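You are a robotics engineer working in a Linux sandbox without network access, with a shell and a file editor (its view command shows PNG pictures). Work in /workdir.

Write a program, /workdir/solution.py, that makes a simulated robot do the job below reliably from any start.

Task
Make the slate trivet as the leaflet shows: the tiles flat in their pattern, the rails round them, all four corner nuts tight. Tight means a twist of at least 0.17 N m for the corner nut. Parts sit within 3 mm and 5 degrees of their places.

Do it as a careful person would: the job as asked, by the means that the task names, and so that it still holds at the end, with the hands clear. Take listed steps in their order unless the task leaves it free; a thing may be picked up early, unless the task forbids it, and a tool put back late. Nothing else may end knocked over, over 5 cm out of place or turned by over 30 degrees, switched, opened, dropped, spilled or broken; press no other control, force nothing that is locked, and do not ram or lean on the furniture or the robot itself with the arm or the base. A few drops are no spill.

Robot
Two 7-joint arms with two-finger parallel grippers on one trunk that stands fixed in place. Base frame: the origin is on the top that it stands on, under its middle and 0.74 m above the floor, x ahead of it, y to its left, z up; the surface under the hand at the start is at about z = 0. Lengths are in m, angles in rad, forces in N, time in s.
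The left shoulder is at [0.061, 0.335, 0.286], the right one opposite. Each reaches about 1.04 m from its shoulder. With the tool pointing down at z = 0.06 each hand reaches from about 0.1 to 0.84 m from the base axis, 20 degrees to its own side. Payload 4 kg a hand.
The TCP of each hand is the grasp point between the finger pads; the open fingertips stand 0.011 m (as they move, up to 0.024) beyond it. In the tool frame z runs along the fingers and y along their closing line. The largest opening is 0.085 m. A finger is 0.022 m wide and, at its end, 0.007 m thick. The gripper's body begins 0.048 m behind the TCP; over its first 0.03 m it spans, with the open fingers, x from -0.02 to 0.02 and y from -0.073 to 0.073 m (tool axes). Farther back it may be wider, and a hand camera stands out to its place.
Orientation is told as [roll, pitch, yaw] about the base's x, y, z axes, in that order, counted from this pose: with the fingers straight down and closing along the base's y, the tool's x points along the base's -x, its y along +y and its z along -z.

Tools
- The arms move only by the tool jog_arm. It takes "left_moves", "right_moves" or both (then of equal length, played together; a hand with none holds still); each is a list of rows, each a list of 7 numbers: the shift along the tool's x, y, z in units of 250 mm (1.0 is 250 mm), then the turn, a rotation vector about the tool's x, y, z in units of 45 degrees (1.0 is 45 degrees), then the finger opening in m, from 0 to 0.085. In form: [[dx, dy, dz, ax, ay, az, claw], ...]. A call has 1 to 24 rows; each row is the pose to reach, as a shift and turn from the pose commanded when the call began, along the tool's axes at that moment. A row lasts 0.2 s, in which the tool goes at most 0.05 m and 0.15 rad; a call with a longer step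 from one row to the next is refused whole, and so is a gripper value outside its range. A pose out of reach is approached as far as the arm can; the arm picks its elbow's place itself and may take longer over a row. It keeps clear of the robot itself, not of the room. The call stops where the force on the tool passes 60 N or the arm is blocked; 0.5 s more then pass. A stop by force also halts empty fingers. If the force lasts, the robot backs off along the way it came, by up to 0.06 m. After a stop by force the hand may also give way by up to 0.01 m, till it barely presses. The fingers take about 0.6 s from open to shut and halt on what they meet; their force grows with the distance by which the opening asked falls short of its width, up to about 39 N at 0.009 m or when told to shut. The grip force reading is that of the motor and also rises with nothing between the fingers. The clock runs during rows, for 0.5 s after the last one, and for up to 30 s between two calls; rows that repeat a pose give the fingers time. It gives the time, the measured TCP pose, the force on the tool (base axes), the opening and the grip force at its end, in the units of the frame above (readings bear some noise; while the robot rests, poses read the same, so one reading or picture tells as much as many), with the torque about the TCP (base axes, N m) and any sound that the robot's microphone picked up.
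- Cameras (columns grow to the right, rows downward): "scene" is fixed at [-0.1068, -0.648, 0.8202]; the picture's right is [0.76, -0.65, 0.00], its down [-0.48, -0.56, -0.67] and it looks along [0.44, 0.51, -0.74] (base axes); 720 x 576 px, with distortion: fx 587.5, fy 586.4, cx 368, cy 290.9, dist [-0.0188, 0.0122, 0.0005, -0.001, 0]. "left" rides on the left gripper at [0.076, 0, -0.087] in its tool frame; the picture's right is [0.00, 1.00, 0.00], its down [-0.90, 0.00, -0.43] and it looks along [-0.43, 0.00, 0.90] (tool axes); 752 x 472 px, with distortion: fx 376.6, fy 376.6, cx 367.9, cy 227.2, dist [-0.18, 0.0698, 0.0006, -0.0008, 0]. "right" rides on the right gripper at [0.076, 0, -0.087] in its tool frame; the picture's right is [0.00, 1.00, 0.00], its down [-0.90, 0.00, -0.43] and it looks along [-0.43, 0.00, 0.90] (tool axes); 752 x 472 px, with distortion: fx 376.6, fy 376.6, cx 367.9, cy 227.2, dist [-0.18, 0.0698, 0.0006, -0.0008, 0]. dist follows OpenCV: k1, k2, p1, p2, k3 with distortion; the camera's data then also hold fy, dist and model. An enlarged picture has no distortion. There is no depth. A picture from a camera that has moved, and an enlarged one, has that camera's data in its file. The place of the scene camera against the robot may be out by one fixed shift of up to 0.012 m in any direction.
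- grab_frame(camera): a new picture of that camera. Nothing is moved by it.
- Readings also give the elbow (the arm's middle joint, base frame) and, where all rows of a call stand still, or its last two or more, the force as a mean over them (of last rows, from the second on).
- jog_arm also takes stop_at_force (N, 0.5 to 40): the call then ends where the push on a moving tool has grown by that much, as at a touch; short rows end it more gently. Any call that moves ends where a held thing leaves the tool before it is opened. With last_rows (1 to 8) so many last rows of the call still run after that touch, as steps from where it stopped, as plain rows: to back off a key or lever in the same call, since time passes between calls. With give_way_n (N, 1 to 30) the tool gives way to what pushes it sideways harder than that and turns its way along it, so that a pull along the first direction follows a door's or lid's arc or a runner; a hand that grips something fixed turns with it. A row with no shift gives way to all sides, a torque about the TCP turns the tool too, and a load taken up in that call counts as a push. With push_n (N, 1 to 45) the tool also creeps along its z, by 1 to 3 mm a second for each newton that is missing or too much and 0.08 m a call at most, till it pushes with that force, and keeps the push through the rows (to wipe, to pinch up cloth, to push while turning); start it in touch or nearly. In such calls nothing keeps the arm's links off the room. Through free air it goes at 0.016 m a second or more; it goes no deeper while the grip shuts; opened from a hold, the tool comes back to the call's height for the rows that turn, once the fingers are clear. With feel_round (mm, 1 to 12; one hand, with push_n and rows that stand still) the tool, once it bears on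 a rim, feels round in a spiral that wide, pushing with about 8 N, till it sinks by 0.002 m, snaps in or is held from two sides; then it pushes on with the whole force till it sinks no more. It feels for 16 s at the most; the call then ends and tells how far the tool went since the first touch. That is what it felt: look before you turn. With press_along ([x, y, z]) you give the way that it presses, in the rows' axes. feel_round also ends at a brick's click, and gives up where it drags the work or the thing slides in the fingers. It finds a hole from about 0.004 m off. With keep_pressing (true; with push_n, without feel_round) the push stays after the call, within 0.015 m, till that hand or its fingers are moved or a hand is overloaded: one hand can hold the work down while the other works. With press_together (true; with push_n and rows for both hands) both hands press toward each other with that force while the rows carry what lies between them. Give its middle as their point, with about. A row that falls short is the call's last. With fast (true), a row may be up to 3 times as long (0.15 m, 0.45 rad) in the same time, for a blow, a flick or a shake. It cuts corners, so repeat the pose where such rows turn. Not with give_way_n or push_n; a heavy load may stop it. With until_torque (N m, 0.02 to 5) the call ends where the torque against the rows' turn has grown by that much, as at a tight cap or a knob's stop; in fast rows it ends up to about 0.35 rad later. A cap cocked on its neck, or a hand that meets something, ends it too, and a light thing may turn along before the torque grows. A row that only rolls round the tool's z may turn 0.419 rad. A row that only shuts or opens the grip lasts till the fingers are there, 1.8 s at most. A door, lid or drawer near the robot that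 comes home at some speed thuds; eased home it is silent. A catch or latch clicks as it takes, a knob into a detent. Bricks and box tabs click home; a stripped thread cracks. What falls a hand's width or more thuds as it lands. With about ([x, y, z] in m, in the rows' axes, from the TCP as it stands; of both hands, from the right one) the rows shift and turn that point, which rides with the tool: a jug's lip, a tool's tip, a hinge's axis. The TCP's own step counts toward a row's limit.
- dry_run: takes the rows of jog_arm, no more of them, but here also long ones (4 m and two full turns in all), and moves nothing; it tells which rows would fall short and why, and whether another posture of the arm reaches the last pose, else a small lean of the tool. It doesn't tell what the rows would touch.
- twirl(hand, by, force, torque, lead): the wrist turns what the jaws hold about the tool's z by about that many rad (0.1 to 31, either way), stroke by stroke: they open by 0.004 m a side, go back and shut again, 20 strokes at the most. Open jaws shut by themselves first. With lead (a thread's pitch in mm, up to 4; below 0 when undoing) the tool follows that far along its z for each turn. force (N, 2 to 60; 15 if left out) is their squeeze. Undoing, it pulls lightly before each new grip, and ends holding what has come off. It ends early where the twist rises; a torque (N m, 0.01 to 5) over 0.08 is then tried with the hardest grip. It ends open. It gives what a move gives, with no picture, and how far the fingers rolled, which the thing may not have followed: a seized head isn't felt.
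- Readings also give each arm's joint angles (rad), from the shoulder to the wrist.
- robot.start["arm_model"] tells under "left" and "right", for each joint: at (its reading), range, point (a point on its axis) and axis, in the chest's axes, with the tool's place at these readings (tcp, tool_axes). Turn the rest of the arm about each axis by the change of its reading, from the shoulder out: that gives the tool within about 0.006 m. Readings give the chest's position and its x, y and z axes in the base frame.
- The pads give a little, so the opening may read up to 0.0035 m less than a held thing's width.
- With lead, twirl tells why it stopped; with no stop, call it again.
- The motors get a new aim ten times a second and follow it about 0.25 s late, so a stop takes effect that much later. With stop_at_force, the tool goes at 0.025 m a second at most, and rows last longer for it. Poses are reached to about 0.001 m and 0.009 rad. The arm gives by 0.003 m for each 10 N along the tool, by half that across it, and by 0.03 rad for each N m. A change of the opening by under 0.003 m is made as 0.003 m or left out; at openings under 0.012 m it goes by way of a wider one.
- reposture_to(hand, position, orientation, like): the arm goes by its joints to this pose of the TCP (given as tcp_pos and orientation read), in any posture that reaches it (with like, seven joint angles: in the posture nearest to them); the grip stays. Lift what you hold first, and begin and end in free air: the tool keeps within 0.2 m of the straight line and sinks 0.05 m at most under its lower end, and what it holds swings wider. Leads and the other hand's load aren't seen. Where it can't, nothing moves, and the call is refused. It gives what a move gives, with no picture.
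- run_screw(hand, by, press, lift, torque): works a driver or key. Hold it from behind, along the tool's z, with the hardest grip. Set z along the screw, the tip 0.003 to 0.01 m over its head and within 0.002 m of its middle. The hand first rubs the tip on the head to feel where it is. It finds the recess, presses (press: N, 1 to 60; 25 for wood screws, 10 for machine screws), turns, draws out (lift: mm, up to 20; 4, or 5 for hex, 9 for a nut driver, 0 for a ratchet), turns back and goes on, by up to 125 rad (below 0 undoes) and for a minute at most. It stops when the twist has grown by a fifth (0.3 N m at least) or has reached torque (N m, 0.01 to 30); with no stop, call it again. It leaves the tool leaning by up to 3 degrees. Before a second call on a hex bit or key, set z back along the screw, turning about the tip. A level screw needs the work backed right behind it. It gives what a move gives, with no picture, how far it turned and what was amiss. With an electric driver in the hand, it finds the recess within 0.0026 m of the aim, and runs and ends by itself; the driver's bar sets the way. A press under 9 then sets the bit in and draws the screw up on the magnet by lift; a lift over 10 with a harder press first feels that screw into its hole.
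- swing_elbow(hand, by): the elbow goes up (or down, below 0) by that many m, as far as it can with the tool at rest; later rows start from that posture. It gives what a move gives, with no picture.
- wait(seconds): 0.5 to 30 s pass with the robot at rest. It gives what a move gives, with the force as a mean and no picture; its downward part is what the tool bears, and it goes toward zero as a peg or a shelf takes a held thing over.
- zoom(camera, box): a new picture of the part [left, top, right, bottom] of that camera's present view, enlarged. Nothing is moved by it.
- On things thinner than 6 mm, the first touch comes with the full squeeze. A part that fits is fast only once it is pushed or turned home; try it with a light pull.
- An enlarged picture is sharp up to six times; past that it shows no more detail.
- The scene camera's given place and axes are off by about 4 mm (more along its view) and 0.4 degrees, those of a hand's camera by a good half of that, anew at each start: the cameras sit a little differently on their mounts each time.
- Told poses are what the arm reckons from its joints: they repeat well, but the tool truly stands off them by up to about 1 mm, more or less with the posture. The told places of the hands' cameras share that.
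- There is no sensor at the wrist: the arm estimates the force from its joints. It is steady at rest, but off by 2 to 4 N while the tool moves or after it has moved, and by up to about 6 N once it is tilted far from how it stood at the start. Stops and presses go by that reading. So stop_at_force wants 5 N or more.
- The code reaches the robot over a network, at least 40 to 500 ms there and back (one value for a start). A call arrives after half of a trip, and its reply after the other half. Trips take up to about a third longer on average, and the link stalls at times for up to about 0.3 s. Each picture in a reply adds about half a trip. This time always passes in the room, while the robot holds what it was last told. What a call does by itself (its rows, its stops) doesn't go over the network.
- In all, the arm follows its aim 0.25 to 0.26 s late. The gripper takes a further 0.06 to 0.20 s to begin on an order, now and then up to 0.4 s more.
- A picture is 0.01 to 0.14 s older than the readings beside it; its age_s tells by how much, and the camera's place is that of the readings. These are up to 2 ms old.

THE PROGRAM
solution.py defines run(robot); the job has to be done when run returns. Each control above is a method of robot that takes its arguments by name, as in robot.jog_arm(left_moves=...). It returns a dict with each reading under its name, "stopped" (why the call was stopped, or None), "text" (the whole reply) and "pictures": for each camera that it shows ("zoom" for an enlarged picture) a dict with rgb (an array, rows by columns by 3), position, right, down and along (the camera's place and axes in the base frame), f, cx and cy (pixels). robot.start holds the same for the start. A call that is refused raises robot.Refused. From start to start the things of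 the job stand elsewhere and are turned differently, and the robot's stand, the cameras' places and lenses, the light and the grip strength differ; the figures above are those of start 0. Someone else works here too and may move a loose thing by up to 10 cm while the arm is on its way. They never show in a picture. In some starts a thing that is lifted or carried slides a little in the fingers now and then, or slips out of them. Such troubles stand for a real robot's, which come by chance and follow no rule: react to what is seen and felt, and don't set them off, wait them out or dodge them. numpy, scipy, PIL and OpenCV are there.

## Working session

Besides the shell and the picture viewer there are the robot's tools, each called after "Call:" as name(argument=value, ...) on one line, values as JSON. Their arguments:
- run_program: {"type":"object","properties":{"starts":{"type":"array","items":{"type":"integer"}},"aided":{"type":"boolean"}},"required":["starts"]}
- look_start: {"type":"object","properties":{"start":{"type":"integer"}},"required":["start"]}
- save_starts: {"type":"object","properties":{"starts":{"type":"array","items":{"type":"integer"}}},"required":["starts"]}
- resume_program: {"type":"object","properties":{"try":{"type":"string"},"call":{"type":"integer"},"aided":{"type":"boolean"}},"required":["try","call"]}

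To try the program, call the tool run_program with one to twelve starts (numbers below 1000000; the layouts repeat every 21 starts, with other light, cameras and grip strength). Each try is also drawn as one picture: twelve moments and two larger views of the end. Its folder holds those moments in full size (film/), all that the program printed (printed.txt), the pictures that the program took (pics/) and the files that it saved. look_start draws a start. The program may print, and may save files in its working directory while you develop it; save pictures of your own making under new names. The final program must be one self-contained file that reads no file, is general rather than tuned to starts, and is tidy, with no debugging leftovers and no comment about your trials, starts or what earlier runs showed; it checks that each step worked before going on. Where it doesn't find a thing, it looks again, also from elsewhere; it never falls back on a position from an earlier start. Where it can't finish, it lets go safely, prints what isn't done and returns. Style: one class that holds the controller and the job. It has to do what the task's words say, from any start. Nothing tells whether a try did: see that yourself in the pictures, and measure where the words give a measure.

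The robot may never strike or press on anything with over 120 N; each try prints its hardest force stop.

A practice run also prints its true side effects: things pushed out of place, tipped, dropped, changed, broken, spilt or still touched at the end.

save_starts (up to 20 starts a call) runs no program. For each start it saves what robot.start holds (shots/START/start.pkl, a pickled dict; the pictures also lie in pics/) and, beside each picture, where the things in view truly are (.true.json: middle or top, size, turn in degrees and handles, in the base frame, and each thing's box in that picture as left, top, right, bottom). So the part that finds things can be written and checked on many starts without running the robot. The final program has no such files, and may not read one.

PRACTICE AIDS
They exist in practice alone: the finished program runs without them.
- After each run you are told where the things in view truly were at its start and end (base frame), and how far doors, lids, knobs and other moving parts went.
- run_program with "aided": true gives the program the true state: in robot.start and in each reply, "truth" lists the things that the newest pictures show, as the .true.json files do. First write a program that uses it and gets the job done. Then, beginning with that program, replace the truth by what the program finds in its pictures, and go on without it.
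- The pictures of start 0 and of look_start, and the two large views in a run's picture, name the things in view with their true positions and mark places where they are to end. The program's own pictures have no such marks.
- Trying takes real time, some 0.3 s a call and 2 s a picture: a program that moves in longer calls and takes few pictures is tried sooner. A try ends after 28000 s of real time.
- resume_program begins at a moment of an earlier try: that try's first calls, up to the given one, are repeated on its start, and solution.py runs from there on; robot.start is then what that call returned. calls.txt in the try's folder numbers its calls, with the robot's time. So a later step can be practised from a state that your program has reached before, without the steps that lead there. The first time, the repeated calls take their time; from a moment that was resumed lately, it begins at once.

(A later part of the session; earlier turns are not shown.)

```bash
cd /workdir; sed -n 1,400p src/e_job.py
```

```text
# ---------------------------------------------------------------- the controller and the job

LOOK_HEIGHT, SURVEY_HEIGHT, PRESS_DEPTH = 0.07, 0.28, 0.0016
SNUG_TORQUE, FIRM_TORQUE = 0.19, 0.27
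TABLE = prism(rectangle(-3, 3, -3, 3), -1, 0)
CELLS = np.dstack(np.meshgrid(np.arange(-0.06, 1.2, 0.03), np.arange(-0.9, 0.9, 0.03), [0.0])).reshape(-1, 3)


class TrivetMaker:
    """Finds the kit on the table and puts it together in the leaflet's order.

    Whatever goes wrong on the way raises RuntimeError; the job then takes stock and goes on from what it sees.
    """

    def __init__(self, robot):
        self.robot, self.readings = robot, dict(robot.start)
        self.arms = [make_arm(hand, robot.start) for hand in HANDS]
        self.shoulders = np.array([arm.shoulder for arm in self.arms])
        self.stand = stand_balls(self.shoulders)
        self.steps = leaflet_steps()
        self.seats = [seat for step in self.steps for seat in step]
        self.board = self.leaflet = self.wall = self.odds = self.active = self.lost = None
        self.board_in_doubt, self.inspected, self.detours = False, False, 0
        self.furniture, self.loose, self.phantoms, self.table_points = [], [], [], list(self.shoulders[:, :2])
        self.dice = np.random.default_rng(0)

    def say(self, text):
        print(f"{self.readings['clock']:7.1f} s  {text}")

    # ------------------------------------------------------------ controls

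    def call(self, control, **arguments):
        reply = getattr(self.robot, control)(**arguments)
        self.readings.update(reply)
        return reply

    def read(self, arm, name):
        return np.array(self.readings[f"{arm.hand}_{name}"], float)

    def tool(self, arm):
        return tool_pose(self.readings, arm.hand)

    def station(self, arm):
        station, wrist = stations_of(arm, self.tool(arm)), arm.sign * self.read(arm, "joint angles")[6]
        station[ROLL] = wrist + wrap(station[ROLL] - wrist)
        return station

    def other(self, arm):
        return self.arms[arm is self.arms[0]]

    def reckon(self, arm):
        """Keep track of the pose last commanded, from which rows count; the tool stands within a small step of it."""
        error = unscrew(inverse(arm.aim) @ self.tool(arm))
        arm.aim = arm.aim @ screw(error * np.where(np.abs(error) > np.repeat([0.001, 0.009], 3), 1, 0.25))

    def jog(self, arm, rows, **options):
        """Play rows of shifts, turns and openings; tells whether the hand stopped at a touch."""
        moves = np.round(np.array(rows) / [*ROW_UNITS, 1], 6).tolist()
        stopped = self.call("jog_arm", **{f"{arm.hand}_moves": moves}, **options)["stopped"]
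        arm.aim = arm.aim @ screw(rows[-1][:6])
        self.reckon(arm)
        self.feel_load(arm)
        if stopped and not options:
            arm.mishaps.append(self.station(arm))
            raise RuntimeError(f"the {arm.hand} hand was stopped: {stopped}")
        return bool(stopped)

    def feel_load(self, arm):
        if arm.load and self.read(arm, "opening") < KINDS[arm.load.name].width - 0.006:
            self.lost = Item(name=arm.load.name, frame=self.tool(arm) @ inverse(arm.load.grip))
            arm.load = None
            raise RuntimeError(f"the {self.lost.name} slipped out of the {arm.hand} hand")

    def play(self, arm, path, **options):
        """Go through tool poses; tells whether the hand stopped at a touch."""
        for first in range(0, len(path), MOST_ROWS):
            back, poses = inverse(arm.aim), path[first:first + MOST_ROWS]
            if self.jog(arm, [[*unscrew(back @ frame), arm.claw] for frame in poses], **options):
                return True
            if np.abs(shortfall(self.tool(arm), poses[-1]) / np.repeat([0.012, 0.04], 3)).max() > 1:
                arm.mishaps.append(stations_of(arm, poses[-1]))
                raise RuntimeError(f"the {arm.hand} hand fell short of its aim")
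        return False

    def line(self, start, goal, step=ROW_SHIFT):
        change = unscrew(inverse(start) @ goal)
        count = 1 + int(max(np.linalg.norm(change[:3]) / step, np.linalg.norm(change[3:]) / ROW_TURN))
        return [start @ screw(change * k / count) for k in range(1, count + 1)]

    def move(self, arm, goal):
        self.play(arm, self.line(arm.aim, goal))

    def lift(self, arm, by):
        self.move(arm, raised(arm.aim, by))

    def lower(self, arm, height, force=8, line=UP):
        """Go down a line slowly till the TCP is at this height; tells whether something was touched on the way."""
        goal = pose(*line * (height - arm.aim[2, 3]) / line[2]) @ arm.aim
        return self.play(arm, self.line(arm.aim, goal, 0.005), stop_at_force=force)

    def settle(self, arm, goal, within, points):
        """Go to a pose near by, so exactly that these points in tool axes are over their places.

        The arm moves in small steps, so it comes at the pose anew till that is so.
        """
        def miss():
            return np.hypot(*(carry(self.tool(arm), points) - carry(goal, points))[:, :2].T).max()

        self.move(arm, goal)
        for allowed in within + np.linspace(0, 0.0003, 7):
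            if allowed - 0.0007 < miss() < allowed + 0.0005:
                self.snap(arm)
            if miss() < allowed:
                break
            side = self.dice.uniform(0, TURN)
            self.play(arm, [pose(0.003 * np.cos(side), 0.003 * np.sin(side), 0.002) @ goal @ pose(yaw=0.03), goal])

    def set_claw(self, arm, opening):
        arm.claw = min(WIDE_OPEN, float(opening))
        self.jog(arm, [[0, 0, 0, 0, 0, 0, arm.claw]])

    # ------------------------------------------------------------ getting about

    def cover(self, arm):
        """Balls that cover the hand and what it holds, in tool axes."""
        hand = hand_balls(min(WIDE_OPEN, max(arm.claw, self.read(arm, "opening"))))
        return np.vstack([hand, load_balls(arm.load.name, arm.load.grip)]) if arm.load else hand

    def balls(self, arm):
        return arm_balls(arm, self.read(arm, "joint angles"), self.cover(arm))

    def clearance(self, balls, others=None):
        """How far each set of balls stays from the furniture, the stand and other balls."""
        room = [outside(solid, balls[..., :3]) - balls[..., 3] for solid in self.furniture]
        room += [ball_gaps(balls, self.stand) - 0.008]
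        room += [] if others is None else [ball_gaps(balls, others) - 0.02]
        return np.min(room, 0).min(-1)

    def effort(self, arm, tools, opening):
        """How awkward each of a stack of tool poses is for an arm; infinite where it can't take the pose."""
        flat = tools.reshape(-1, 4, 4)
        stations, costs = stations_of(arm, flat), np.full(len(flat), np.inf)
        near = (np.abs(stations[:, REACH] - 0.45) < 0.28) & (np.abs(stations[:, ROLL]) < 3.0)
        if near.any():
            stations = stations[near]
            angles = postures(arm, stations)
            balls = arm_balls(arm, angles, hand_balls(min(opening, WIDE_OPEN)))
            room, bulk = self.clearance(balls), balls[:, balls[0, :, 3] > 0.015]
            studs = np.c_[carry(self.board, [stud.corners[8:].mean(0) for stud in STUDS]), np.zeros(4)]
            good = reaches(arm, angles, flat[near], 0.025) & (room > 0.005)
            good &= (lowest(bulk) > 0.018) & (ball_gaps(bulk, studs).min(-1) > 0.003)
            rise = (TRAVEL_HEIGHT - lowest(balls)).clip(0)[:, None, None] * (0, 0, 1, 0)
            good &= ball_gaps(np.hstack([balls + rise / 2, balls + rise]), self.stand).min(-1) > 0.007
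            excess = np.c_[0.04 - room, np.hypot(*stations[:, OUTWARD:].T), np.abs(stations[:, ROLL]) - 2.2,
                           np.abs(angles[:, 0]) - 1.8, 0.8 - angles[:, 3], angles[:, 3] - 2.3, 0.2 - angles[:, 5],
                           0.28 - np.hypot(*(flat[near, :2, 3] - self.other(arm).shoulder[:2]).T)]
            cost = excess.clip(0) @ (200, 10, 4, 12, 6, 12, 4, 400)
            for mishap in arm.mishaps:
                cost += 8 * (way_length(mishap, stations) < 0.4)
            costs[near] = np.where(good, cost, np.inf)
        return costs.reshape(tools.shape[:-2])

    def approach_cost(self, arm, tools):
        return way_length(self.station(arm), stations_of(arm, tools)) + 5 * (arm is not self.active)

    def route(self, arm, end, others=None):
        """Tool poses that lead to a station clear of everything, and the balls that they sweep; None if there are none."""
        local, start, angles = self.cover(arm), self.station(arm), self.read(arm, "joint angles")
        lifted = np.array([start, end])
        for station, tool in zip(lifted, tools_at(arm, lifted)):
            station[HEIGHT] += max(0, TRAVEL_HEIGHT - (carry(tool, local[:, :3])[:, 2] - local[:, 3]).min())
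        for attempt in range(120):
            mix = np.sort(self.dice.uniform(-0.3, 1.3, (2, 6)), 0).clip(0, 1) if attempt > 3 else np.outer((0.2, 0.8), np.ones(6))
            vias = lifted[0] + mix * (lifted[1] - lifted[0])
            vias[:, HEIGHT] += (0, 0.04, 0.1, 0.2)[attempt % 4]
            vias += self.dice.normal(size=(2, 6)) * (0.3, 0.1, 0, 0.6, 0.15, 0.15) * min(1, max(0, attempt - 3) / 30)
            corners = [start, lifted[0], *(vias if attempt else []), lifted[1], end]
            legs = [leg(arm, a, b) for a, b in zip(corners, corners[1:])]
            path = tools_at(arm, np.vstack([start, *legs]))
            joints = follow(arm, angles, path)
            balls = arm_balls(arm, joints, local)
            room, up, down = self.clearance(balls, others), len(legs[0]), len(path) - len(legs[-1])
            if (reaches(arm, joints, path, -0.01)[1:].all() and lowest(balls[up:down]).min() > TRAVEL_HEIGHT - 0.006
                    and room[down - 1:].min() > -0.004 and room[up:down].min() > min(0.025, room[up], room[down - 1]) - 0.003):
                return Item(path=path[1:], balls=balls)
        return None

    def travel(self, arm, goal, opening=None):
        """Take a hand to a tool pose anywhere, with the other arm out of its way."""
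        self.active, arm.claw = arm, arm.claw if opening is None else min(WIDE_OPEN, opening)
        if not arm.load:
            self.straighten(arm)
        end, idle = stations_of(arm, goal), self.other(arm)
        route = self.route(arm, end)
        if route and not self.make_way(idle, route.balls.reshape(-1, 4)):
            route = self.route(arm, end, self.balls(idle))
        if route is None:
            arm.mishaps.append(end)
            self.make_way(arm, self.balls(idle) + (0, 0, 0, 0.15))
            raise RuntimeError(f"the {arm.hand} hand has no clear way")
        self.play(arm, route.path)

    def make_way(self, arm, swept):
        """Park an arm clear of the balls that the other will sweep; tells whether it is clear."""
        if ball_gaps(self.balls(arm), swept).min() > 0.05:
            return True
        self.straighten(arm)
        here, gap = self.station(arm), ball_gaps(self.balls(arm), swept).min()
        for count, bearing, near, high in ((300, 1.6, 0.27, 0.42), (900, 1.9, 0.19, 0.55)):
            parks = self.dice.uniform((-bearing, near, 0.15, -2.2, 0, 0), (bearing, 0.5, high, 2.2, 0, 0), (count, 6))
            parks[::2, ROLL] = np.clip(here[ROLL], -2, 2)
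            balls = arm_balls(arm, postures(arm, parks), self.cover(arm))
            room, over_board = (np.array([ball_gaps(park, others).min() for park in balls])
                                for others in (swept, np.c_[self.board[None, :3, 3], 0.2]))
            cost = self.effort(arm, tools_at(arm, parks), WIDE_OPEN) + way_length(here, parks)
            cost += 60 * (0.2 - room).clip(0) + 20 * (0.2 - over_board).clip(0) + np.where(room > max(0.025, gap), 0, np.inf)
            for index in np.argsort(cost)[:min(4, np.isfinite(cost).sum())]:
                route = self.route(arm, parks[index], self.balls(self.other(arm)))
                if route:
                    self.play(arm, route.path)
                    return True
        return gap > 0.025

    def straighten(self, arm, allowed=0.55):
        """Bring an arm back to its elbow-up posture if it has strayed from that."""
        if np.abs(postures(arm, self.station(arm)[None])[0] - self.read(arm, "joint angles")).max() < allowed:
            return
        if self.station(arm)[HEIGHT] < 0.13:
            self.lift(arm, 0.14 - self.station(arm)[HEIGHT])
        here, angles = self.station(arm), self.read(arm, "joint angles")
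        ends = here + self.dice.normal(size=(150, 6)) * (0.3, 0.08, 0.05, 0.3, 0, 0)
        ends = ends.clip((-1.5, 0.3, 0.16, -2.6, 0, 0), (1.5, 0.62, 0.38, 2.6, 0, 0))
        goals = postures(arm, ends)
        balls = arm_balls(arm, np.linspace(angles, goals, 20), self.cover(arm))
        room = self.clearance(balls, self.balls(self.other(arm)))
        good = (room.min(0) > np.minimum(0.02, room[0] - 0.003)) & (lowest(balls).min(0) > TRAVEL_HEIGHT)
        cost = np.abs(goals - angles).max(1) + 30 * (0.06 - room.min(0)).clip(0) + np.where(good, 0, np.inf)
        cost += self.effort(arm, tools_at(arm, ends), WIDE_OPEN) / 5
        for index in np.argsort(cost)[:min(4, np.isfinite(cost).sum())]:
            position, orientation = told_pose(tools_at(arm, ends[index]))
            with suppress(self.robot.Refused):
                self.call("reposture_to", hand=arm.hand, position=position, orientation=orientation, like=goals[index].tolist())
                self.reckon(arm)
                return

    # ------------------------------------------------------------ looking

    def view_of(self, picture, arm=None):
        """A picture of an arm's camera, or of the scene camera, with what the robot itself hides marked."""
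        view = make_view(picture)
        view.told, view.trust = view.frame, 1.0 if arm else 0.15
        block_balls(view, np.vstack([self.balls(other) for other in self.arms if other is not arm]))
        if arm:
            view.frame = camera_and_tool(arm, view.told)[0]
            block_fingers(view, self.tool(arm), min(WIDE_OPEN, self.read(arm, "opening")))
        view.tint = table_tint(view)
        if arm:
            arm.tint = view.tint if arm.tint is None else arm.tint
            view.tint[1:] = arm.tint[1:]
        return view

    def snap(self, arm):
        """Take a picture with a hand's camera, and sharpen the readings of that hand's pose by the camera's."""
        picture = self.call("grab_frame", camera=arm.hand)["pictures"][arm.hand]
        told = make_camera(picture).frame
        compare_camera(arm, self.tool(arm), told)
        self.readings.update(zip((f"{arm.hand}_tcp_pos", f"{arm.hand}_orientation"), told_pose(camera_and_tool(arm, told)[1])))
        return picture

    def look(self, arm):
        return self.view_of(self.snap(arm), arm)

    def laid_parts(self):
        return [seat for seat in self.seats if seat.laid is not None]

    def assembly(self):
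        """The board with all that has been laid on it, as one model."""
        model = joined([(BOARD, np.eye(4))] + [(KINDS[seat.name].shape, seat.laid) for seat in self.laid_parts()])
        model.solids += STUDS
        return model

    def things(self, but=None):
        """The name and solid of everything on the table but one loose part."""
        return ([("board", placed(BOARD.body, self.board))]
                + [(seat.name, body(seat.name, self.board @ seat.laid)) for seat in self.laid_parts()]
                + [(part.name, body(part.name, part.frame)) for part in self.loose if part is not but])

    def clutter(self, but=None):
        return [solid for _, solid in self.things(but)] + [placed(stud, self.board) for stud in STUDS]

    def free_seats(self, name):
        return [seat for seat in self.seats if seat.name == name and seat.laid is None]

    def on_board(self, part):
        return outside(prism(BOARD.outline, -1, 1), carry(inverse(self.board), part.frame[:3, 3])) < 0

    def wanted(self, name):
        """How many parts of a kind must be lying about."""
        return len(self.free_seats(name)) - sum(arm.load.name == name for arm in self.arms if arm.load)

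    def known(self, name):
        return [part for part in self.loose if part.name == name]

    def forget(self, *parts):
        self.loose = [other for other in self.loose if not any(other is part for part in parts)]

    def dismiss(self, part):
        """A part can't be felt where it seemed to lie: it has to be looked for elsewhere."""
        self.forget(part)
        self.lost = part
        self.phantoms.append(part.frame[:3, 3])

    def locate_board(self, view, blockers=(), guesses=None):
        """Measure the board anew; what lies on it goes along."""
        model, snug, results = self.assembly(), (0.0015, 0.0015, 0.001, 0.003, 0.003, 0.008), []
        blockers = [*blockers, placed(LEAFLET, self.leaflet)]
        for guess in guesses or [levelled(self.board, BOARD_HEIGHT)]:
            results.append(fit(view, model, guess, snug, blockers))
            if results[-1].share < 0.6:
                rough = fit(view, model, guess, (0.008, 0.008, 0, 0, 0, 0.05), blockers)
                results.append(fit(view, model, rough.frame, snug, blockers))
        best = max(results, key=lambda result: result.share * (result.seen > 30))
        self.board_in_doubt = best.share < 0.55 or best.seen <= 30
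        if self.board_in_doubt:
            raise RuntimeError("the board isn't where it was")
        for part in filter(self.on_board, self.loose):
            part.frame = best.frame @ inverse(self.board) @ part.frame
        self.board = best.frame

    def match(self, view, part, guess, reach):
        """Fit a part near a guess; the merit is 0 if it isn't there."""
        sort, loose = KINDS[part.name], float(askew(guess))
        lever = np.abs(sort.shape.outline).max() if sort.period else np.inf
        slack = (reach * (2 if part.name.endswith("rail") else 1), reach, 0.0015 * loose, 0.05 * loose,
                 0.002 / lever * loose, 0.6 * reach / lever)
        result = fit(view, sort.shape, guess, slack, self.clutter(part))
        hue = hue_fit(view, part.name, result.frame)
        least = np.interp(hue, (0.4, 0.8), (0.93, 0.55) if sort.shape.plain else (0.8, 0.62))
        result.merit = result.support * (0.4 + 0.6 * hue) * (1 - 15 * reach) * (result.whole > 0.2 and result.share > least)
        return result

    def rests(self, part, frame):
        """The ways in which a part may have come to rest at about this place."""
        solids = [solid for _, solid in self.things(part)]
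        narrow, wide = (resting(part.name, frame, solids, margin) for margin in (-0.003, 0.002))
        return [narrow] if np.allclose(narrow, wide, atol=0.002) else [narrow, wide]

    def spot(self, view, part, guesses=()):
        """Measure a part where it is thought to lie; tells whether it is there."""
        guesses = [rest for guess in (part.frame, *guesses) for rest in [guess] + (self.rests(part, guess) if askew(guess) else [])]
        best = max((self.match(view, part, guess, reach) for guess in guesses for reach in (0.0015, 0.005)),
                   key=lambda result: result.merit)
        if best.merit:
            part.frame, part.distance = best.frame, np.linalg.norm(best.frame[:3, 3] - view.frame[:3, 3])
        return best.merit > 0

    def find_stray(self, view, name, middle, radius):
        """Look for a part that has come to lie on the board or on other parts, flat or askew."""
        part, sort, things = loose_part(name, None), KINDS[name], self.things()
        guesses = [self.board @ raised(seat.frame, rise) for seat in self.free_seats(name) for rise in (0, sort.release)
                   if not sort.shape.plain]
        for level in (0.004, BOARD_HEIGHT + 0.002, BOARD_HEIGHT + 0.014):
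            for place in stray_places(view, name, level, middle, radius, things):
                for rest in self.rests(part, place):
                    if abs(rest[2, 3] - level) < 0.012:
                        guesses += self.rests(part, self.match(view, part, rest, 0.006).frame)
        best = 0.22 if sort.shape.plain else 0.32
        for result in [self.match(view, part, guess, 0.002) for guess in guesses if guess[2, 2] > 0.87]:
            merit = result.merit * result.whole * (0.75 if askew(result.frame) else 1)
            if (merit > best and gaps([body(name, result.frame)], [solid for _, solid in things])[0] < 0.01
                    and not any(apart(result, other) < 0.015 for other in self.known(name))
                    and not any(np.linalg.norm(result.frame[:3, 3] - place) < 0.004 for place in self.phantoms)):
                best, part.frame = merit, result.frame
        if part.frame is not None:
            self.loose.append(part)

    def notice(self, view, middle, radius):
        """Note the parts that a picture shows lying on the table round a point."""
        view = Item(**{**vars(view), "blocked": view.blocked.copy()})
        block_balls(view, self.stand)
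        block_out(view, placed(LEAFLET, self.leaflet).corners, 2)
        block_out(view, carry(self.board, prism(BOARD.outline, -0.012, 0).corners))
        found = find_parts(view, [name for name in KINDS if self.wanted(name)], middle, radius)
        found = [part for part in found if outside(placed(WALL, self.wall), part.frame[:3, 3]) > 0 and not self.on_board(part)]
        for part in found:
            part.distance = np.linalg.norm(part.frame[:3, 3] - view.frame[:3, 3])
            same = next((old for old in self.known(part.name) if apart(old, part) < 0.015), None)
            if same is None:
                # A stretch of a long rail looks like a short one.
                if any(overlap(old, part) and self.match(view, old, old.frame, 0.0015).merit
                       for old in self.known("long rail") if part.name != old.name):
                    continue
                self.forget(*[old for old in self.loose if overlap(old, part)])
                unseen = [old for old in self.known(part.name) if all(apart(old, new) > 0.015 for new in found)]
                if unseen and len(self.known(part.name)) >= self.wanted(part.name):
                    self.forget(min(unseen, key=lambda old: apart(old, part)))
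                self.loose.append(part)
            elif part.distance < same.distance or apart(same, part) > 0.003:
                same.frame, same.distance = nearest_turn(part.name, part.frame, same.frame), part.distance
                self.table_points.append(part.frame[:2, 3])
```

```bash
cd /workdir; sed -n 400,800p src/e_job.py
```

```text
                self.table_points.append(part.frame[:2, 3])

    def lookouts(self, height):
        """Poses from which a hand can survey the table, each with the cells that it would see."""
        stances = [(reach, roll, 0) for reach in (0.3, 0.43, 0.56, 0.68) for roll in (-2.3, -1.2, 0, 1.2, 2.3)] + [(0.66, 0, 0.5)]
        stations = np.array([(bearing, reach, height, roll, lean, 0) for bearing in np.arange(-1.6, 1.7, 0.32)
                             for reach, roll, lean in stances])
        out = []
        for arm in self.arms:
            tools = tools_at(arm, stations)
            for tool, cost in zip(tools, self.effort(arm, tools, WIDE_OPEN)):
                if np.isfinite(cost) and np.linalg.norm(tool[:2, 3] - self.board[:2, 3]) < 0.6:
                    seen = self.shows(Item(**{**vars(arm.camera), "frame": tool @ arm.camera.frame}))
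                    out.append(Item(arm=arm, tool=tool, cost=cost, seen=seen))
        return out

    def shows(self, view):
        eye = view.frame[:3, 3]
        return (in_sight(view, project(view, CELLS), 25) & (unit(eye - CELLS)[:, 2] > 0.6)
                & ~hides(placed(LEAFLET, self.leaflet), CELLS, eye))

    def odds_round(self, frame, spread):
        """How likely a part is in each cell of the table, if it lies about this far from a place."""
        odds = np.exp(-(np.linalg.norm(CELLS[:, :2] - frame[:2, 3], axis=1) / spread) ** 4) + 0.003
        return odds * (outside(placed(WALL, self.wall), CELLS) > 0.01)

    def survey(self, names, odds, most_views, height=SURVEY_HEIGHT):
        """Look over the table till all parts of these kinds are known; the odds go down where it has been searched."""
        lookouts = self.lookouts(height)
        for _ in range(min(most_views, len(lookouts))):
            if all(len(self.known(name)) >= self.wanted(name) for name in names):
                return
            gains = [odds @ out.seen / (10 + out.cost + self.approach_cost(out.arm, out.tool)) for out in lookouts]
            best = lookouts.pop(int(np.argmax(gains * self.dice.uniform(0.9, 1, len(gains)))))
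            odds[best.seen] *= 0.6
            self.travel(best.arm, best.tool, WIDE_OPEN)
            view = self.look(best.arm)
            middle = view.frame[:2, 3] + 0.12 * view.frame[:2, 2]
            self.notice(view, middle, 1.7 * height)
            block_balls(view, self.stand)
            if len(names) == 1 and len(self.known(names[0])) < self.wanted(names[0]):
                self.find_stray(view, names[0], middle, height)
            odds[self.shows(view)] *= 0.4

    # ------------------------------------------------------------ getting to know the place

    def find_room(self):
        """Find the board, the leaflet and the wall."""
        pictures = self.robot.start["pictures"]
        views = [self.view_of(pictures[arm.hand], arm) for arm in self.arms] + [self.view_of(pictures["scene"])]
        for attempt in range(4):
            for view in views:
                block_balls(view, self.stand)
            self.board = find_board(views)
            self.leaflet = None if self.board is None else find_leaflet(views, self.board)
            if self.leaflet is not None:
                break
            if attempt == 3:
                raise RuntimeError("the board and its leaflet can't be found")
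            for arm in self.arms:
                self.move(arm, raised(self.tool(arm), 0.02) @ pose(yaw=0.7 * np.sign(self.station(arm)[ROLL])))
                views.append(self.look(arm))
        for view in views:
            block_out(view, placed(LEAFLET, self.leaflet).corners, 4)
        self.wall = find_wall(views, self.leaflet)
        if self.wall is None:
            self.wall = self.leaflet @ pose(y=STAND_DEPTH)
        self.furniture = furniture(self.leaflet, self.wall, self.shoulders)
        self.table_points += list(carry(self.board, BOARD.body.corners)[:, :2])

    def calibrate(self, arm):
        """Find how a hand's camera truly sits, from the lines on the board seen from several sides."""
        tools = np.array([[pose(*self.board[:2, 3], z, yaw) @ pose(x=0.15 * z) @ TOOL_DOWN for z in (0.1, 0.17)]
                          for yaw in np.arange(0, TURN, TURN / 24)])
        costs, rolls = self.effort(arm, tools, WIDE_OPEN).max(1), stations_of(arm, tools[:, 0])[:, ROLL]
        order = [k for k in np.argsort(-rolls * np.sign(self.station(arm)[ROLL])) if costs[k] < costs.min() + 3]
        if not order:
            raise RuntimeError(f"the {arm.hand} hand can't get over the board")
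        seen = []
        for count, k in enumerate(np.linspace(0, len(order) - 1, 4).round().astype(int)):
            self.travel(arm, tools[order[k], 1 - count % 2], WIDE_OPEN)
            view = self.look(arm)
            result = fit(view, BOARD, levelled(self.board, BOARD_HEIGHT), (0.005, 0.005, 0.003, 0.01, 0.01, 0.02))
            self.board_in_doubt = result.share < 0.5
            if self.board_in_doubt:
                raise RuntimeError("the board isn't where it was")
            result.good &= result.edges[:, 13] == LINE
            seen.append((view, result))
        spread, start = np.r_[np.repeat([0.003, 0.004], 3), 0.01, 0.01, 0.05], levelled(self.board, BOARD_HEIGHT)

        def misfit(change):
            for view, _ in seen:
                view.frame = camera_and_tool(arm, view.told)[0] @ screw(change[:6])
            board = start @ pose(change[6], change[7], 0, change[8])
            return np.concatenate([misses(view, result, board) for view, result in seen] + [change / spread])

        solution = least_squares(misfit, np.zeros(9), x_scale=spread, loss="soft_l1")
        if np.percentile(np.abs(misfit(solution.x)), 90) > 1.0:
            raise RuntimeError(f"the views of the {arm.hand} camera disagree")
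        arm.mount, self.board = screw(solution.x[:6]), start @ pose(*solution.x[6:8], 0, solution.x[8])
        for view, _ in seen:
            self.notice(view, self.board[:2, 3], 0.3)
        return [view for view, _ in seen]

    def overlook(self, height):
        """Take a hand to where its camera sees all of the board."""
        arm = next((arm for arm in self.arms if arm.load), None)
        tools = np.array([pose(*self.board[:2, 3], height, heading(self.board) + yaw) @ pose(x=0.02) @ TOOL_DOWN
                          for yaw in np.add.outer((-np.pi / 2, np.pi / 2), np.linspace(-3, 3, 7) * height).ravel()])
        arm, index = self.easiest([arm] if arm else self.arms, tools[None], WIDE_OPEN, 3)
        self.travel(arm, tools[index], None if arm.load else WIDE_OPEN)
        return arm

    def find_board_again(self):
        """Look for the board round where it was, from well above."""
        arm = self.overlook(0.24)
        view = self.look(arm)
        plan = chart(view, BOARD_HEIGHT, self.board[:2, 3], 0.32, 0.004)
        evidence = np.where(plan.seen, 1 - likeness("table", plan.tones), 0.5)
        guesses = [raised(guess, BOARD_HEIGHT) for guess in best_places(plan, evidence, BOARD, np.pi, 0.014, 0.25)[:3]]
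        guesses = [nearest_turn("long rail", guess, self.board) for guess in guesses] + [levelled(self.board, BOARD_HEIGHT)]
        self.locate_board(view, self.load_solids(arm), guesses)

    # ------------------------------------------------------------ planning

    def easiest(self, arms, tools, opening, whim=0.0):
        """The arm, and the index along the stack's second axis, for which all tool poses along its first are easiest."""
        costs = np.array([self.effort(arm, tools, opening).max(0) + self.approach_cost(arm, tools[0]) for arm in arms])
        if not np.isfinite(costs.min()):
            raise RuntimeError("no hand can get there")
        k, index = np.unravel_index((costs + whim * self.dice.random(costs.shape)).argmin(), costs.shape)
        return arms[k], index

    def handling(self, arm, name, frames, ways):
        """The effort of holding a part at each of these poses in each way and turn, and the tool's poses."""
        tools = np.array(frames)[:, None, None] @ ways
        return self.effort(arm, np.stack([tools, raised(tools, LOOK_HEIGHT)]), KINDS[name].width + 0.016).max(0), tools

    def finger_room(self, part, grip):
        """How far each finger can stand off a part on the way down to it; 0 if they don't fit."""
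        others, tool, width = self.clutter(part) + [TABLE], part.frame @ grip, KINDS[part.name].width
        return next((room for room in (0.008, 0.005, 0.003) if gaps(
            finger_solids(tool, width + 2 * room) + finger_solids(tool, width), others)[0] > 0.0018), 0)

    def landing(self, seat, grip):
        """Where, in board axes, to set a part down for a seat; None if there is no room.

        A tile lands where the fingers have room, and from where it can be slid to its seat.
        """
        if not seat.name.endswith("tile"):
            return seat.frame
        others = [placed(solid, inverse(self.board)) for solid in self.clutter()]
        tile = body(seat.name, raised(seat.frame, 0.002))
        solids, best = [tile] + finger_solids(seat.frame @ grip, KINDS[seat.name].width + 0.007), np.zeros(3)
        for reach, step in ((0.052, 0.002), (0.002, 0.0002)):
            shifts = best + level_grid(reach, step)
            shifts = shifts[outside(prism(BOARD.outline, -1, 1), seat.frame[:3, 3] + shifts) < -0.018]
            room = gaps(solids, others, shifts)
            shifts, room = shifts[room > -0.0008], room[room > -0.0008]
            free = free_ways(tile, others, shifts) if len(shifts) else []
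            if not np.any(free):
                return None
            choice = np.argmax(np.minimum(room, 0.0025) - 0.015 * np.linalg.norm(shifts, axis=1) - ~free)
            best = shifts[choice]
        return pose(*best) @ seat.frame if room[choice] > 0.0003 else None

    def spots(self, name, seats):
        """Free places on the table, each with the effort of taking a part from there to a seat."""
        points = self.dice.uniform((0.1, -0.7, 0), (0.8, 0.7, 0), (500, 3))
        points = points[Delaunay(self.table_points).find_simplex(points[:, :2]) >= 0]
        others, frames = self.clutter() + self.furniture[:2], []
        for yaw in self.dice.uniform(0, TURN, 8):
            free = points[gaps([body(name, pose(yaw=yaw))], others, points) > 0.03]
            frames += [pose(*point, yaw) for point in self.dice.permutation(free)[:10]]
        frames = [frame for frame in frames if self.clearance(load_balls(name, inverse(frame))) > 0.03]
        if not frames:
            raise RuntimeError("there is no free place on the table")
        ways, onward = ways_to_hold(name, KINDS[name].tilt), np.inf
        for arm in self.arms:
            taking = self.handling(arm, name, frames, ways)[0].min(2)
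            giving = self.handling(arm, name, [self.board @ seat.frame for seat in seats], ways)[0].min((0, 2))
            onward = np.minimum(onward, (taking + giving).min(1))
        return frames, onward

    def plan_pick(self, parts, seats, by_way_of_table=False):
        """The arm, part and grip with which a part gets most easily to a seat, or to a free place; None if none does."""
        name, options = parts[0].name, []
        ways = ways_to_hold(name, 0.8 if by_way_of_table else KINDS[name].tilt)
        if any(askew(part.frame) or (name.endswith("rail") and self.on_board(part)) for part in parts):
            ways = raised(ways, 0.003)
        targets, onward = self.spots(name, seats) if by_way_of_table else ([self.board @ seat.frame for seat in seats], [0])
        for arm in self.arms:
            taking, starts = self.handling(arm, name, [part.frame for part in parts], ways)
            if np.isfinite(taking).any():
                giving, ends = self.handling(arm, name, targets, ways)
                between = way_length(stations_of(arm, starts)[:, None, :, :, None], stations_of(arm, ends)[:, :, None])
                costs = ((taking + self.approach_cost(arm, starts))[:, None, :, :, None] + between
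                         + (giving + np.reshape(onward, (-1, 1, 1)))[:, :, None])
                options += [(costs[index], arm, index) for index in zip(*np.nonzero(np.isfinite(costs)))]
        rooms, landings, plans = {}, {}, []
        for cost, arm, (part, target, way, first, second) in sorted(options, key=lambda option: option[0]):
            if plans and cost > min(plan.cost for plan in plans):
                break
            if (part, way, first) not in rooms:
                rooms[part, way, first] = self.finger_room(parts[part], ways[way, first])
            if rooms[part, way, first] and (target, way, second) not in landings:
                landings[target, way, second] = by_way_of_table or self.landing(seats[target], ways[way, second]) is not None
            if rooms[part, way, first] and landings[target, way, second]:
                plans.append(Item(cost=cost + 800 * (0.008 - rooms[part, way, first]), arm=arm, part=parts[part],
                                  grip=ways[way, first], relay=by_way_of_table))
        return min(plans, key=lambda plan: plan.cost, default=None)

    def better_place(self, part, seats):
        """The shift that makes a part easier to take: away from what crowds it, and into easy reach."""
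        shifts, others, name = level_grid(0.12, 0.008), self.clutter(part) + self.furniture[:2], part.name
        shifts = shifts[free_ways(body(name, raised(part.frame, 0.002)), others, shifts) & (np.abs(shifts).max(1) > 0.01)]
        places = part.frame[:3, 3] + shifts
        if self.on_board(part):
            usable = outside(prism(BOARD.outline, -1, 1), carry(inverse(self.board), places)) < -0.018
        else:
            usable = Delaunay([*self.table_points, *circle(*part.frame[:2, 3], 0.03, 6)]).find_simplex(places[:, :2]) >= 0
        if not usable.any():
            raise RuntimeError(f"the {name} is hemmed in")
        chosen = self.dice.permutation(np.flatnonzero(usable))[:80]
        shifts, places, ways = shifts[chosen], places[chosen], ways_to_hold(name, 0.5)
        crowding = np.mean([(0.008 - gaps(finger_solids(part.frame @ grip, KINDS[name].width), others, shifts)).clip(0)
                            for grip in ways_to_hold(name, 0).reshape(-1, 4, 4)], 0)
        awkward = np.min([self.handling(arm, name, [pose(*shift) @ part.frame for shift in shifts], ways)[0]
                          for arm in self.arms], (0, 2, 3))
        spots, onward = self.spots(name, seats)
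        remote = cdist(places, np.array(spots)[onward <= onward.min() + 5, :3, 3]).min(1)
        cost = 10 * crowding + np.where(awkward < 25, 0.004 * awkward, 0.1 + remote) + 0.1 * np.linalg.norm(shifts, axis=1)
        for shift in shifts[np.argsort(cost)[:20]]:
            with suppress(RuntimeError):
                self.plan_touch(part, shift)
                return shift
        raise RuntimeError(f"the {name} can be neither taken nor slid")

    def plan_touch(self, part, shift, touches=None):
        """The arm, its pose for dragging a part by the top, and its pose for looking at the part, both in part axes."""
        sort, yaws = KINDS[part.name], heading(self.tool(self.active)) + np.arange(0, TURN, TURN / 24)
        points = np.array([[pose(*carry(part.frame, (x, y, sort.shape.top)), yaw)]
                           for x, y in touches or sort.touches for yaw in yaws])
        for cramped in (False, True):
            tilts = (0, 0.12, -0.12, 0.3, -0.3, 0.5, -0.5, 0.7, -0.7, 0.85, 1.0, 1.15) if cramped else (0, 0.3, -0.4, 0.6)
            tips = np.array([pose(0.006 * np.sign(tilt) * cramped) @ tilted(tilt)
                             @ pose(FINGER_HALF * np.sign(tilt), 0, -tip_length(DRAG_OPENING)) for tilt in tilts])
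            tools = (points @ tips).reshape(-1, 4, 4)
            lookouts = tools @ pose(z=-0.07) if cramped else (points @ pose(0.035, 0, 0.04) @ tips).reshape(-1, 4, 4)
            options = np.array([tools, lookouts, pose(*shift / 2) @ tools, pose(*shift) @ tools, pose(*shift) @ lookouts])
            with suppress(RuntimeError):
                arm, index = self.easiest(self.arms, options, DRAG_OPENING)
                return arm, *(inverse(part.frame) @ options[:2, index])
        raise RuntimeError(f"no hand can touch the {part.name}")

    # ------------------------------------------------------------ handling parts

    def find_near(self, arm, part, guesses=()):
        """Look at a loose part from close by, and at what lies round it; tells whether it is where it was."""
        view, before = self.look(arm), part.frame
        if self.on_board(part):
            self.locate_board(view, [body(part.name, part.frame)])
            guesses = [part.frame @ inverse(before) @ guess for guess in guesses]
        else:
            self.notice(view, before[:2, 3], 0.12)
        if not any(part is other for other in self.loose):
            return False
        if not self.spot(view, part, guesses):
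            self.forget(part)
            self.lost = part
            raise RuntimeError(f"the {part.name} isn't where it was")
        return np.abs(shortfall(part.frame, before) / np.repeat([0.012, 0.15], 3)).max() < 1

    def pick(self, plan):
        arm, part, width = plan.arm, plan.part, KINDS[plan.part.name].width
        part.reaches += 1
        self.travel(arm, part.frame @ raised(plan.grip, LOOK_HEIGHT), width + 0.03)
        room = self.find_near(arm, part) and self.finger_room(part, plan.grip)
        if not room:
            return
        goal, arm.claw = part.frame @ plan.grip, min(WIDE_OPEN, width + 2 * room)
        self.settle(arm, part.frame @ raised(plan.grip, 0.022), room / 4, [(0, width / 2, 0), (0, -width / 2, 0)])
        if self.lower(arm, goal[2, 3], line=part.frame[:3, 2]) and self.tool(arm)[2, 3] > goal[2, 3] + 0.003:
            raise RuntimeError(f"the fingers met something on the way down to the {part.name}")
        grip = inverse(part.frame) @ self.tool(arm)
        self.set_claw(arm, 0)
        if not -0.004 < self.read(arm, "opening") - width < 0.0025:
            if self.read(arm, "opening") < width / 3:
                self.dismiss(part)
            self.set_claw(arm, width + 2 * room)
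            raise RuntimeError(f"the fingers did not close on the {part.name} as they should")
        grip = plan.grip @ pose(*(inverse(plan.grip) @ grip)[:3, 3] * (1, 0, 1))
        arm.load = Item(name=part.name, grip=grip, relay=plan.relay, tries=0)
        self.table_points.append(part.frame[:2, 3])
        self.forget(part)

    def load_solids(self, arm):
        return [body(arm.load.name, self.tool(arm) @ inverse(arm.load.grip))] if arm.load else []

    def check_load(self, arm, view):
        """Measure how a held part sits in the fingers: it may have slid."""
        load, tool = arm.load, self.tool(arm)
        model, spin = joined([(KINDS[load.name].shape, inverse(load.grip))]), float(KINDS[load.name].period > 0)
        snug = (0.0015, 0.0006, 0.001, 0.002, 0.006, 0.005 * spin)
        results = [fit(view, model, tool, snug)]
        # A rail matches along its sides wherever it has slid to.
        if results[0].share < 0.88 or load.name.endswith("rail"):
            for reach, slid in [(0.006, 0), (0.012, 0)] + [(0.003, 0.006 * k) for k in range(-4, 5)]:
                rough = fit(view, model, tool @ pose(x=slid), (reach, 0.0007, 0.7 * reach, 0.004, 15 * reach, 0.01 * spin))
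                results.append(fit(view, model, rough.frame, snug))
        best = max(results, key=lambda result: (result.support - 0.35) * result.seen
                   - 100 * np.linalg.norm((result.frame - tool)[:3, 3]))
        if best.share < 0.6:
            raise RuntimeError(f"it can't be seen how the {load.name} sits in the fingers")
        load.grip = load.grip @ inverse(best.frame) @ tool

    def release(self, arm, frame, guesses=()):
        """Let go of a part, lift the hand and look where the part has come to lie."""
        part = loose_part(arm.load.name, frame)
        arm.load = None
        self.loose.append(part)
        self.set_claw(arm, self.read(arm, "opening") + 0.007)
        self.lift(arm, LOOK_HEIGHT)
        self.find_near(arm, part, guesses)

    def deliver(self, arm, due):
        """Take a held part to a seat if it is due and that can be done, or else to a free place on the table."""
        load, sort, seats = arm.load, KINDS[arm.load.name], self.free_seats(arm.load.name)
        load.tries += 1
        ways = np.array([[pose(yaw=turn) @ load.grip for turn in np.arange(0, TURN - 0.01, sort.period or TURN / 10)]])
        if due and not load.relay and load.tries <= 4:
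            costs, tools = self.handling(arm, load.name, [self.board @ seat.frame for seat in seats], ways)
            costs = (costs + self.approach_cost(arm, tools))[:, 0]
            for index in np.argsort(costs, axis=None)[:np.isfinite(costs).sum()]:
                seat, turn = np.unravel_index(index, costs.shape)
                target = self.landing(seats[seat], ways[0, turn])
                if target is not None:
                    load.grip = ways[0, turn]
                    return self.lay(arm, seats[seat], target)
        frames, onward = self.spots(load.name, seats)
        costs, tools = self.handling(arm, load.name, frames, ways)
        costs = (costs + self.approach_cost(arm, tools))[:, 0] + np.minimum(onward, 100)[:, None]
        if not np.isfinite(costs.min()):
            raise RuntimeError(f"there is no place to put the {load.name} down")
        spot, turn = np.unravel_index(costs.argmin(), costs.shape)
        load.grip = ways[0, turn]
        return self.put_down(arm, frames[spot])

    def put_down(self, arm, frame):
        goal = frame @ arm.load.grip
        self.travel(arm, raised(goal, LOOK_HEIGHT))
        self.notice(self.look(arm), frame[:2, 3], 0.15)
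        if gaps([body(arm.load.name, frame)], self.clutter())[0] < 0.02:
            raise RuntimeError("the place on the table isn't free")
        self.move(arm, raised(goal, 0.03))
        if not self.lower(arm, goal[2, 3] - 0.009, 7):
            raise RuntimeError("the table isn't felt where it should be")
        self.release(arm, frame)

    def lay(self, arm, seat, target):
        """Set a held part down on the board."""
        load, sort, tile = arm.load, KINDS[seat.name], seat.name.endswith("tile")
        if seat.name == "short rail" and seat.failures > 1:
            seat.failures = 0
            for other in self.laid_at_end(seat, "black tile", "grey tile"):
                self.reopen(other)
            raise RuntimeError("the end tiles may be in the short rail's way")
        self.travel(arm, raised(self.board @ target, TRAVEL_HEIGHT + 0.002 - BOARD_HEIGHT - target[2, 3]) @ load.grip)
        view = self.look(arm)
        self.check_load(arm, view)
        self.locate_board(view, self.load_solids(arm))
        target = self.landing(seat, load.grip)
        if target is None:
            raise RuntimeError(f"there is no room to set the {seat.name} down")
        dither = self.dice.normal(size=3) * (0.0005, 0.0005, 0.003) * (load.tries > 1)
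        goal = self.board @ target @ pose(dither[0], dither[1], 0, dither[2]) @ load.grip
        clear = (RAIL_HEIGHT if tile else STUD_HEIGHT) + 0.005 - target[2, 3]
        points = load_balls(seat.name, load.grip)[:, :3]
        self.settle(arm, raised(goal, clear), 0.0005 if sort.period else 0.00035, points if sort.period else [points.mean(0)])
        self.lower(arm, goal[2, 3] + sort.release - 0.002 * (seat.name == "nut"), 8 if sort.period else 6)
        if seat.name == "nut" and 0.003 < self.tool(arm)[2, 3] - goal[2, 3] - sort.release < 0.011:
            self.jog(arm, [[0, 0, 0, 0, 0, 0, arm.claw]] * 2, push_n=8, feel_round=2)
        short = self.tool(arm)[2, 3] - goal[2, 3] - sort.release
        if short > 0.003:
            self.move(arm, raised(goal, clear))
            seat.failures, self.inspected = seat.failures + 1, False
            raise RuntimeError(f"the {seat.name} stopped {1000 * short:.0f} mm above its place")
        self.release(arm, self.board @ target, [] if tile else [raised(self.board @ target, sort.release)])

    def laid_at_end(self, seat, *names):
        """The laid parts of these kinds at the same end of the board as a seat."""
        return [other for other in self.laid_parts() if other.name in names and other.frame[0, 3] * seat.frame[0, 3] > 0]

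    def reopen(self, seat):
        """Count a laid part as loose again."""
        self.loose.append(loose_part(seat.name, self.board @ seat.laid))
        seat.laid, seat.done = None, False
        return self.loose[-1]

    def look_closely(self, part):
        try:
```

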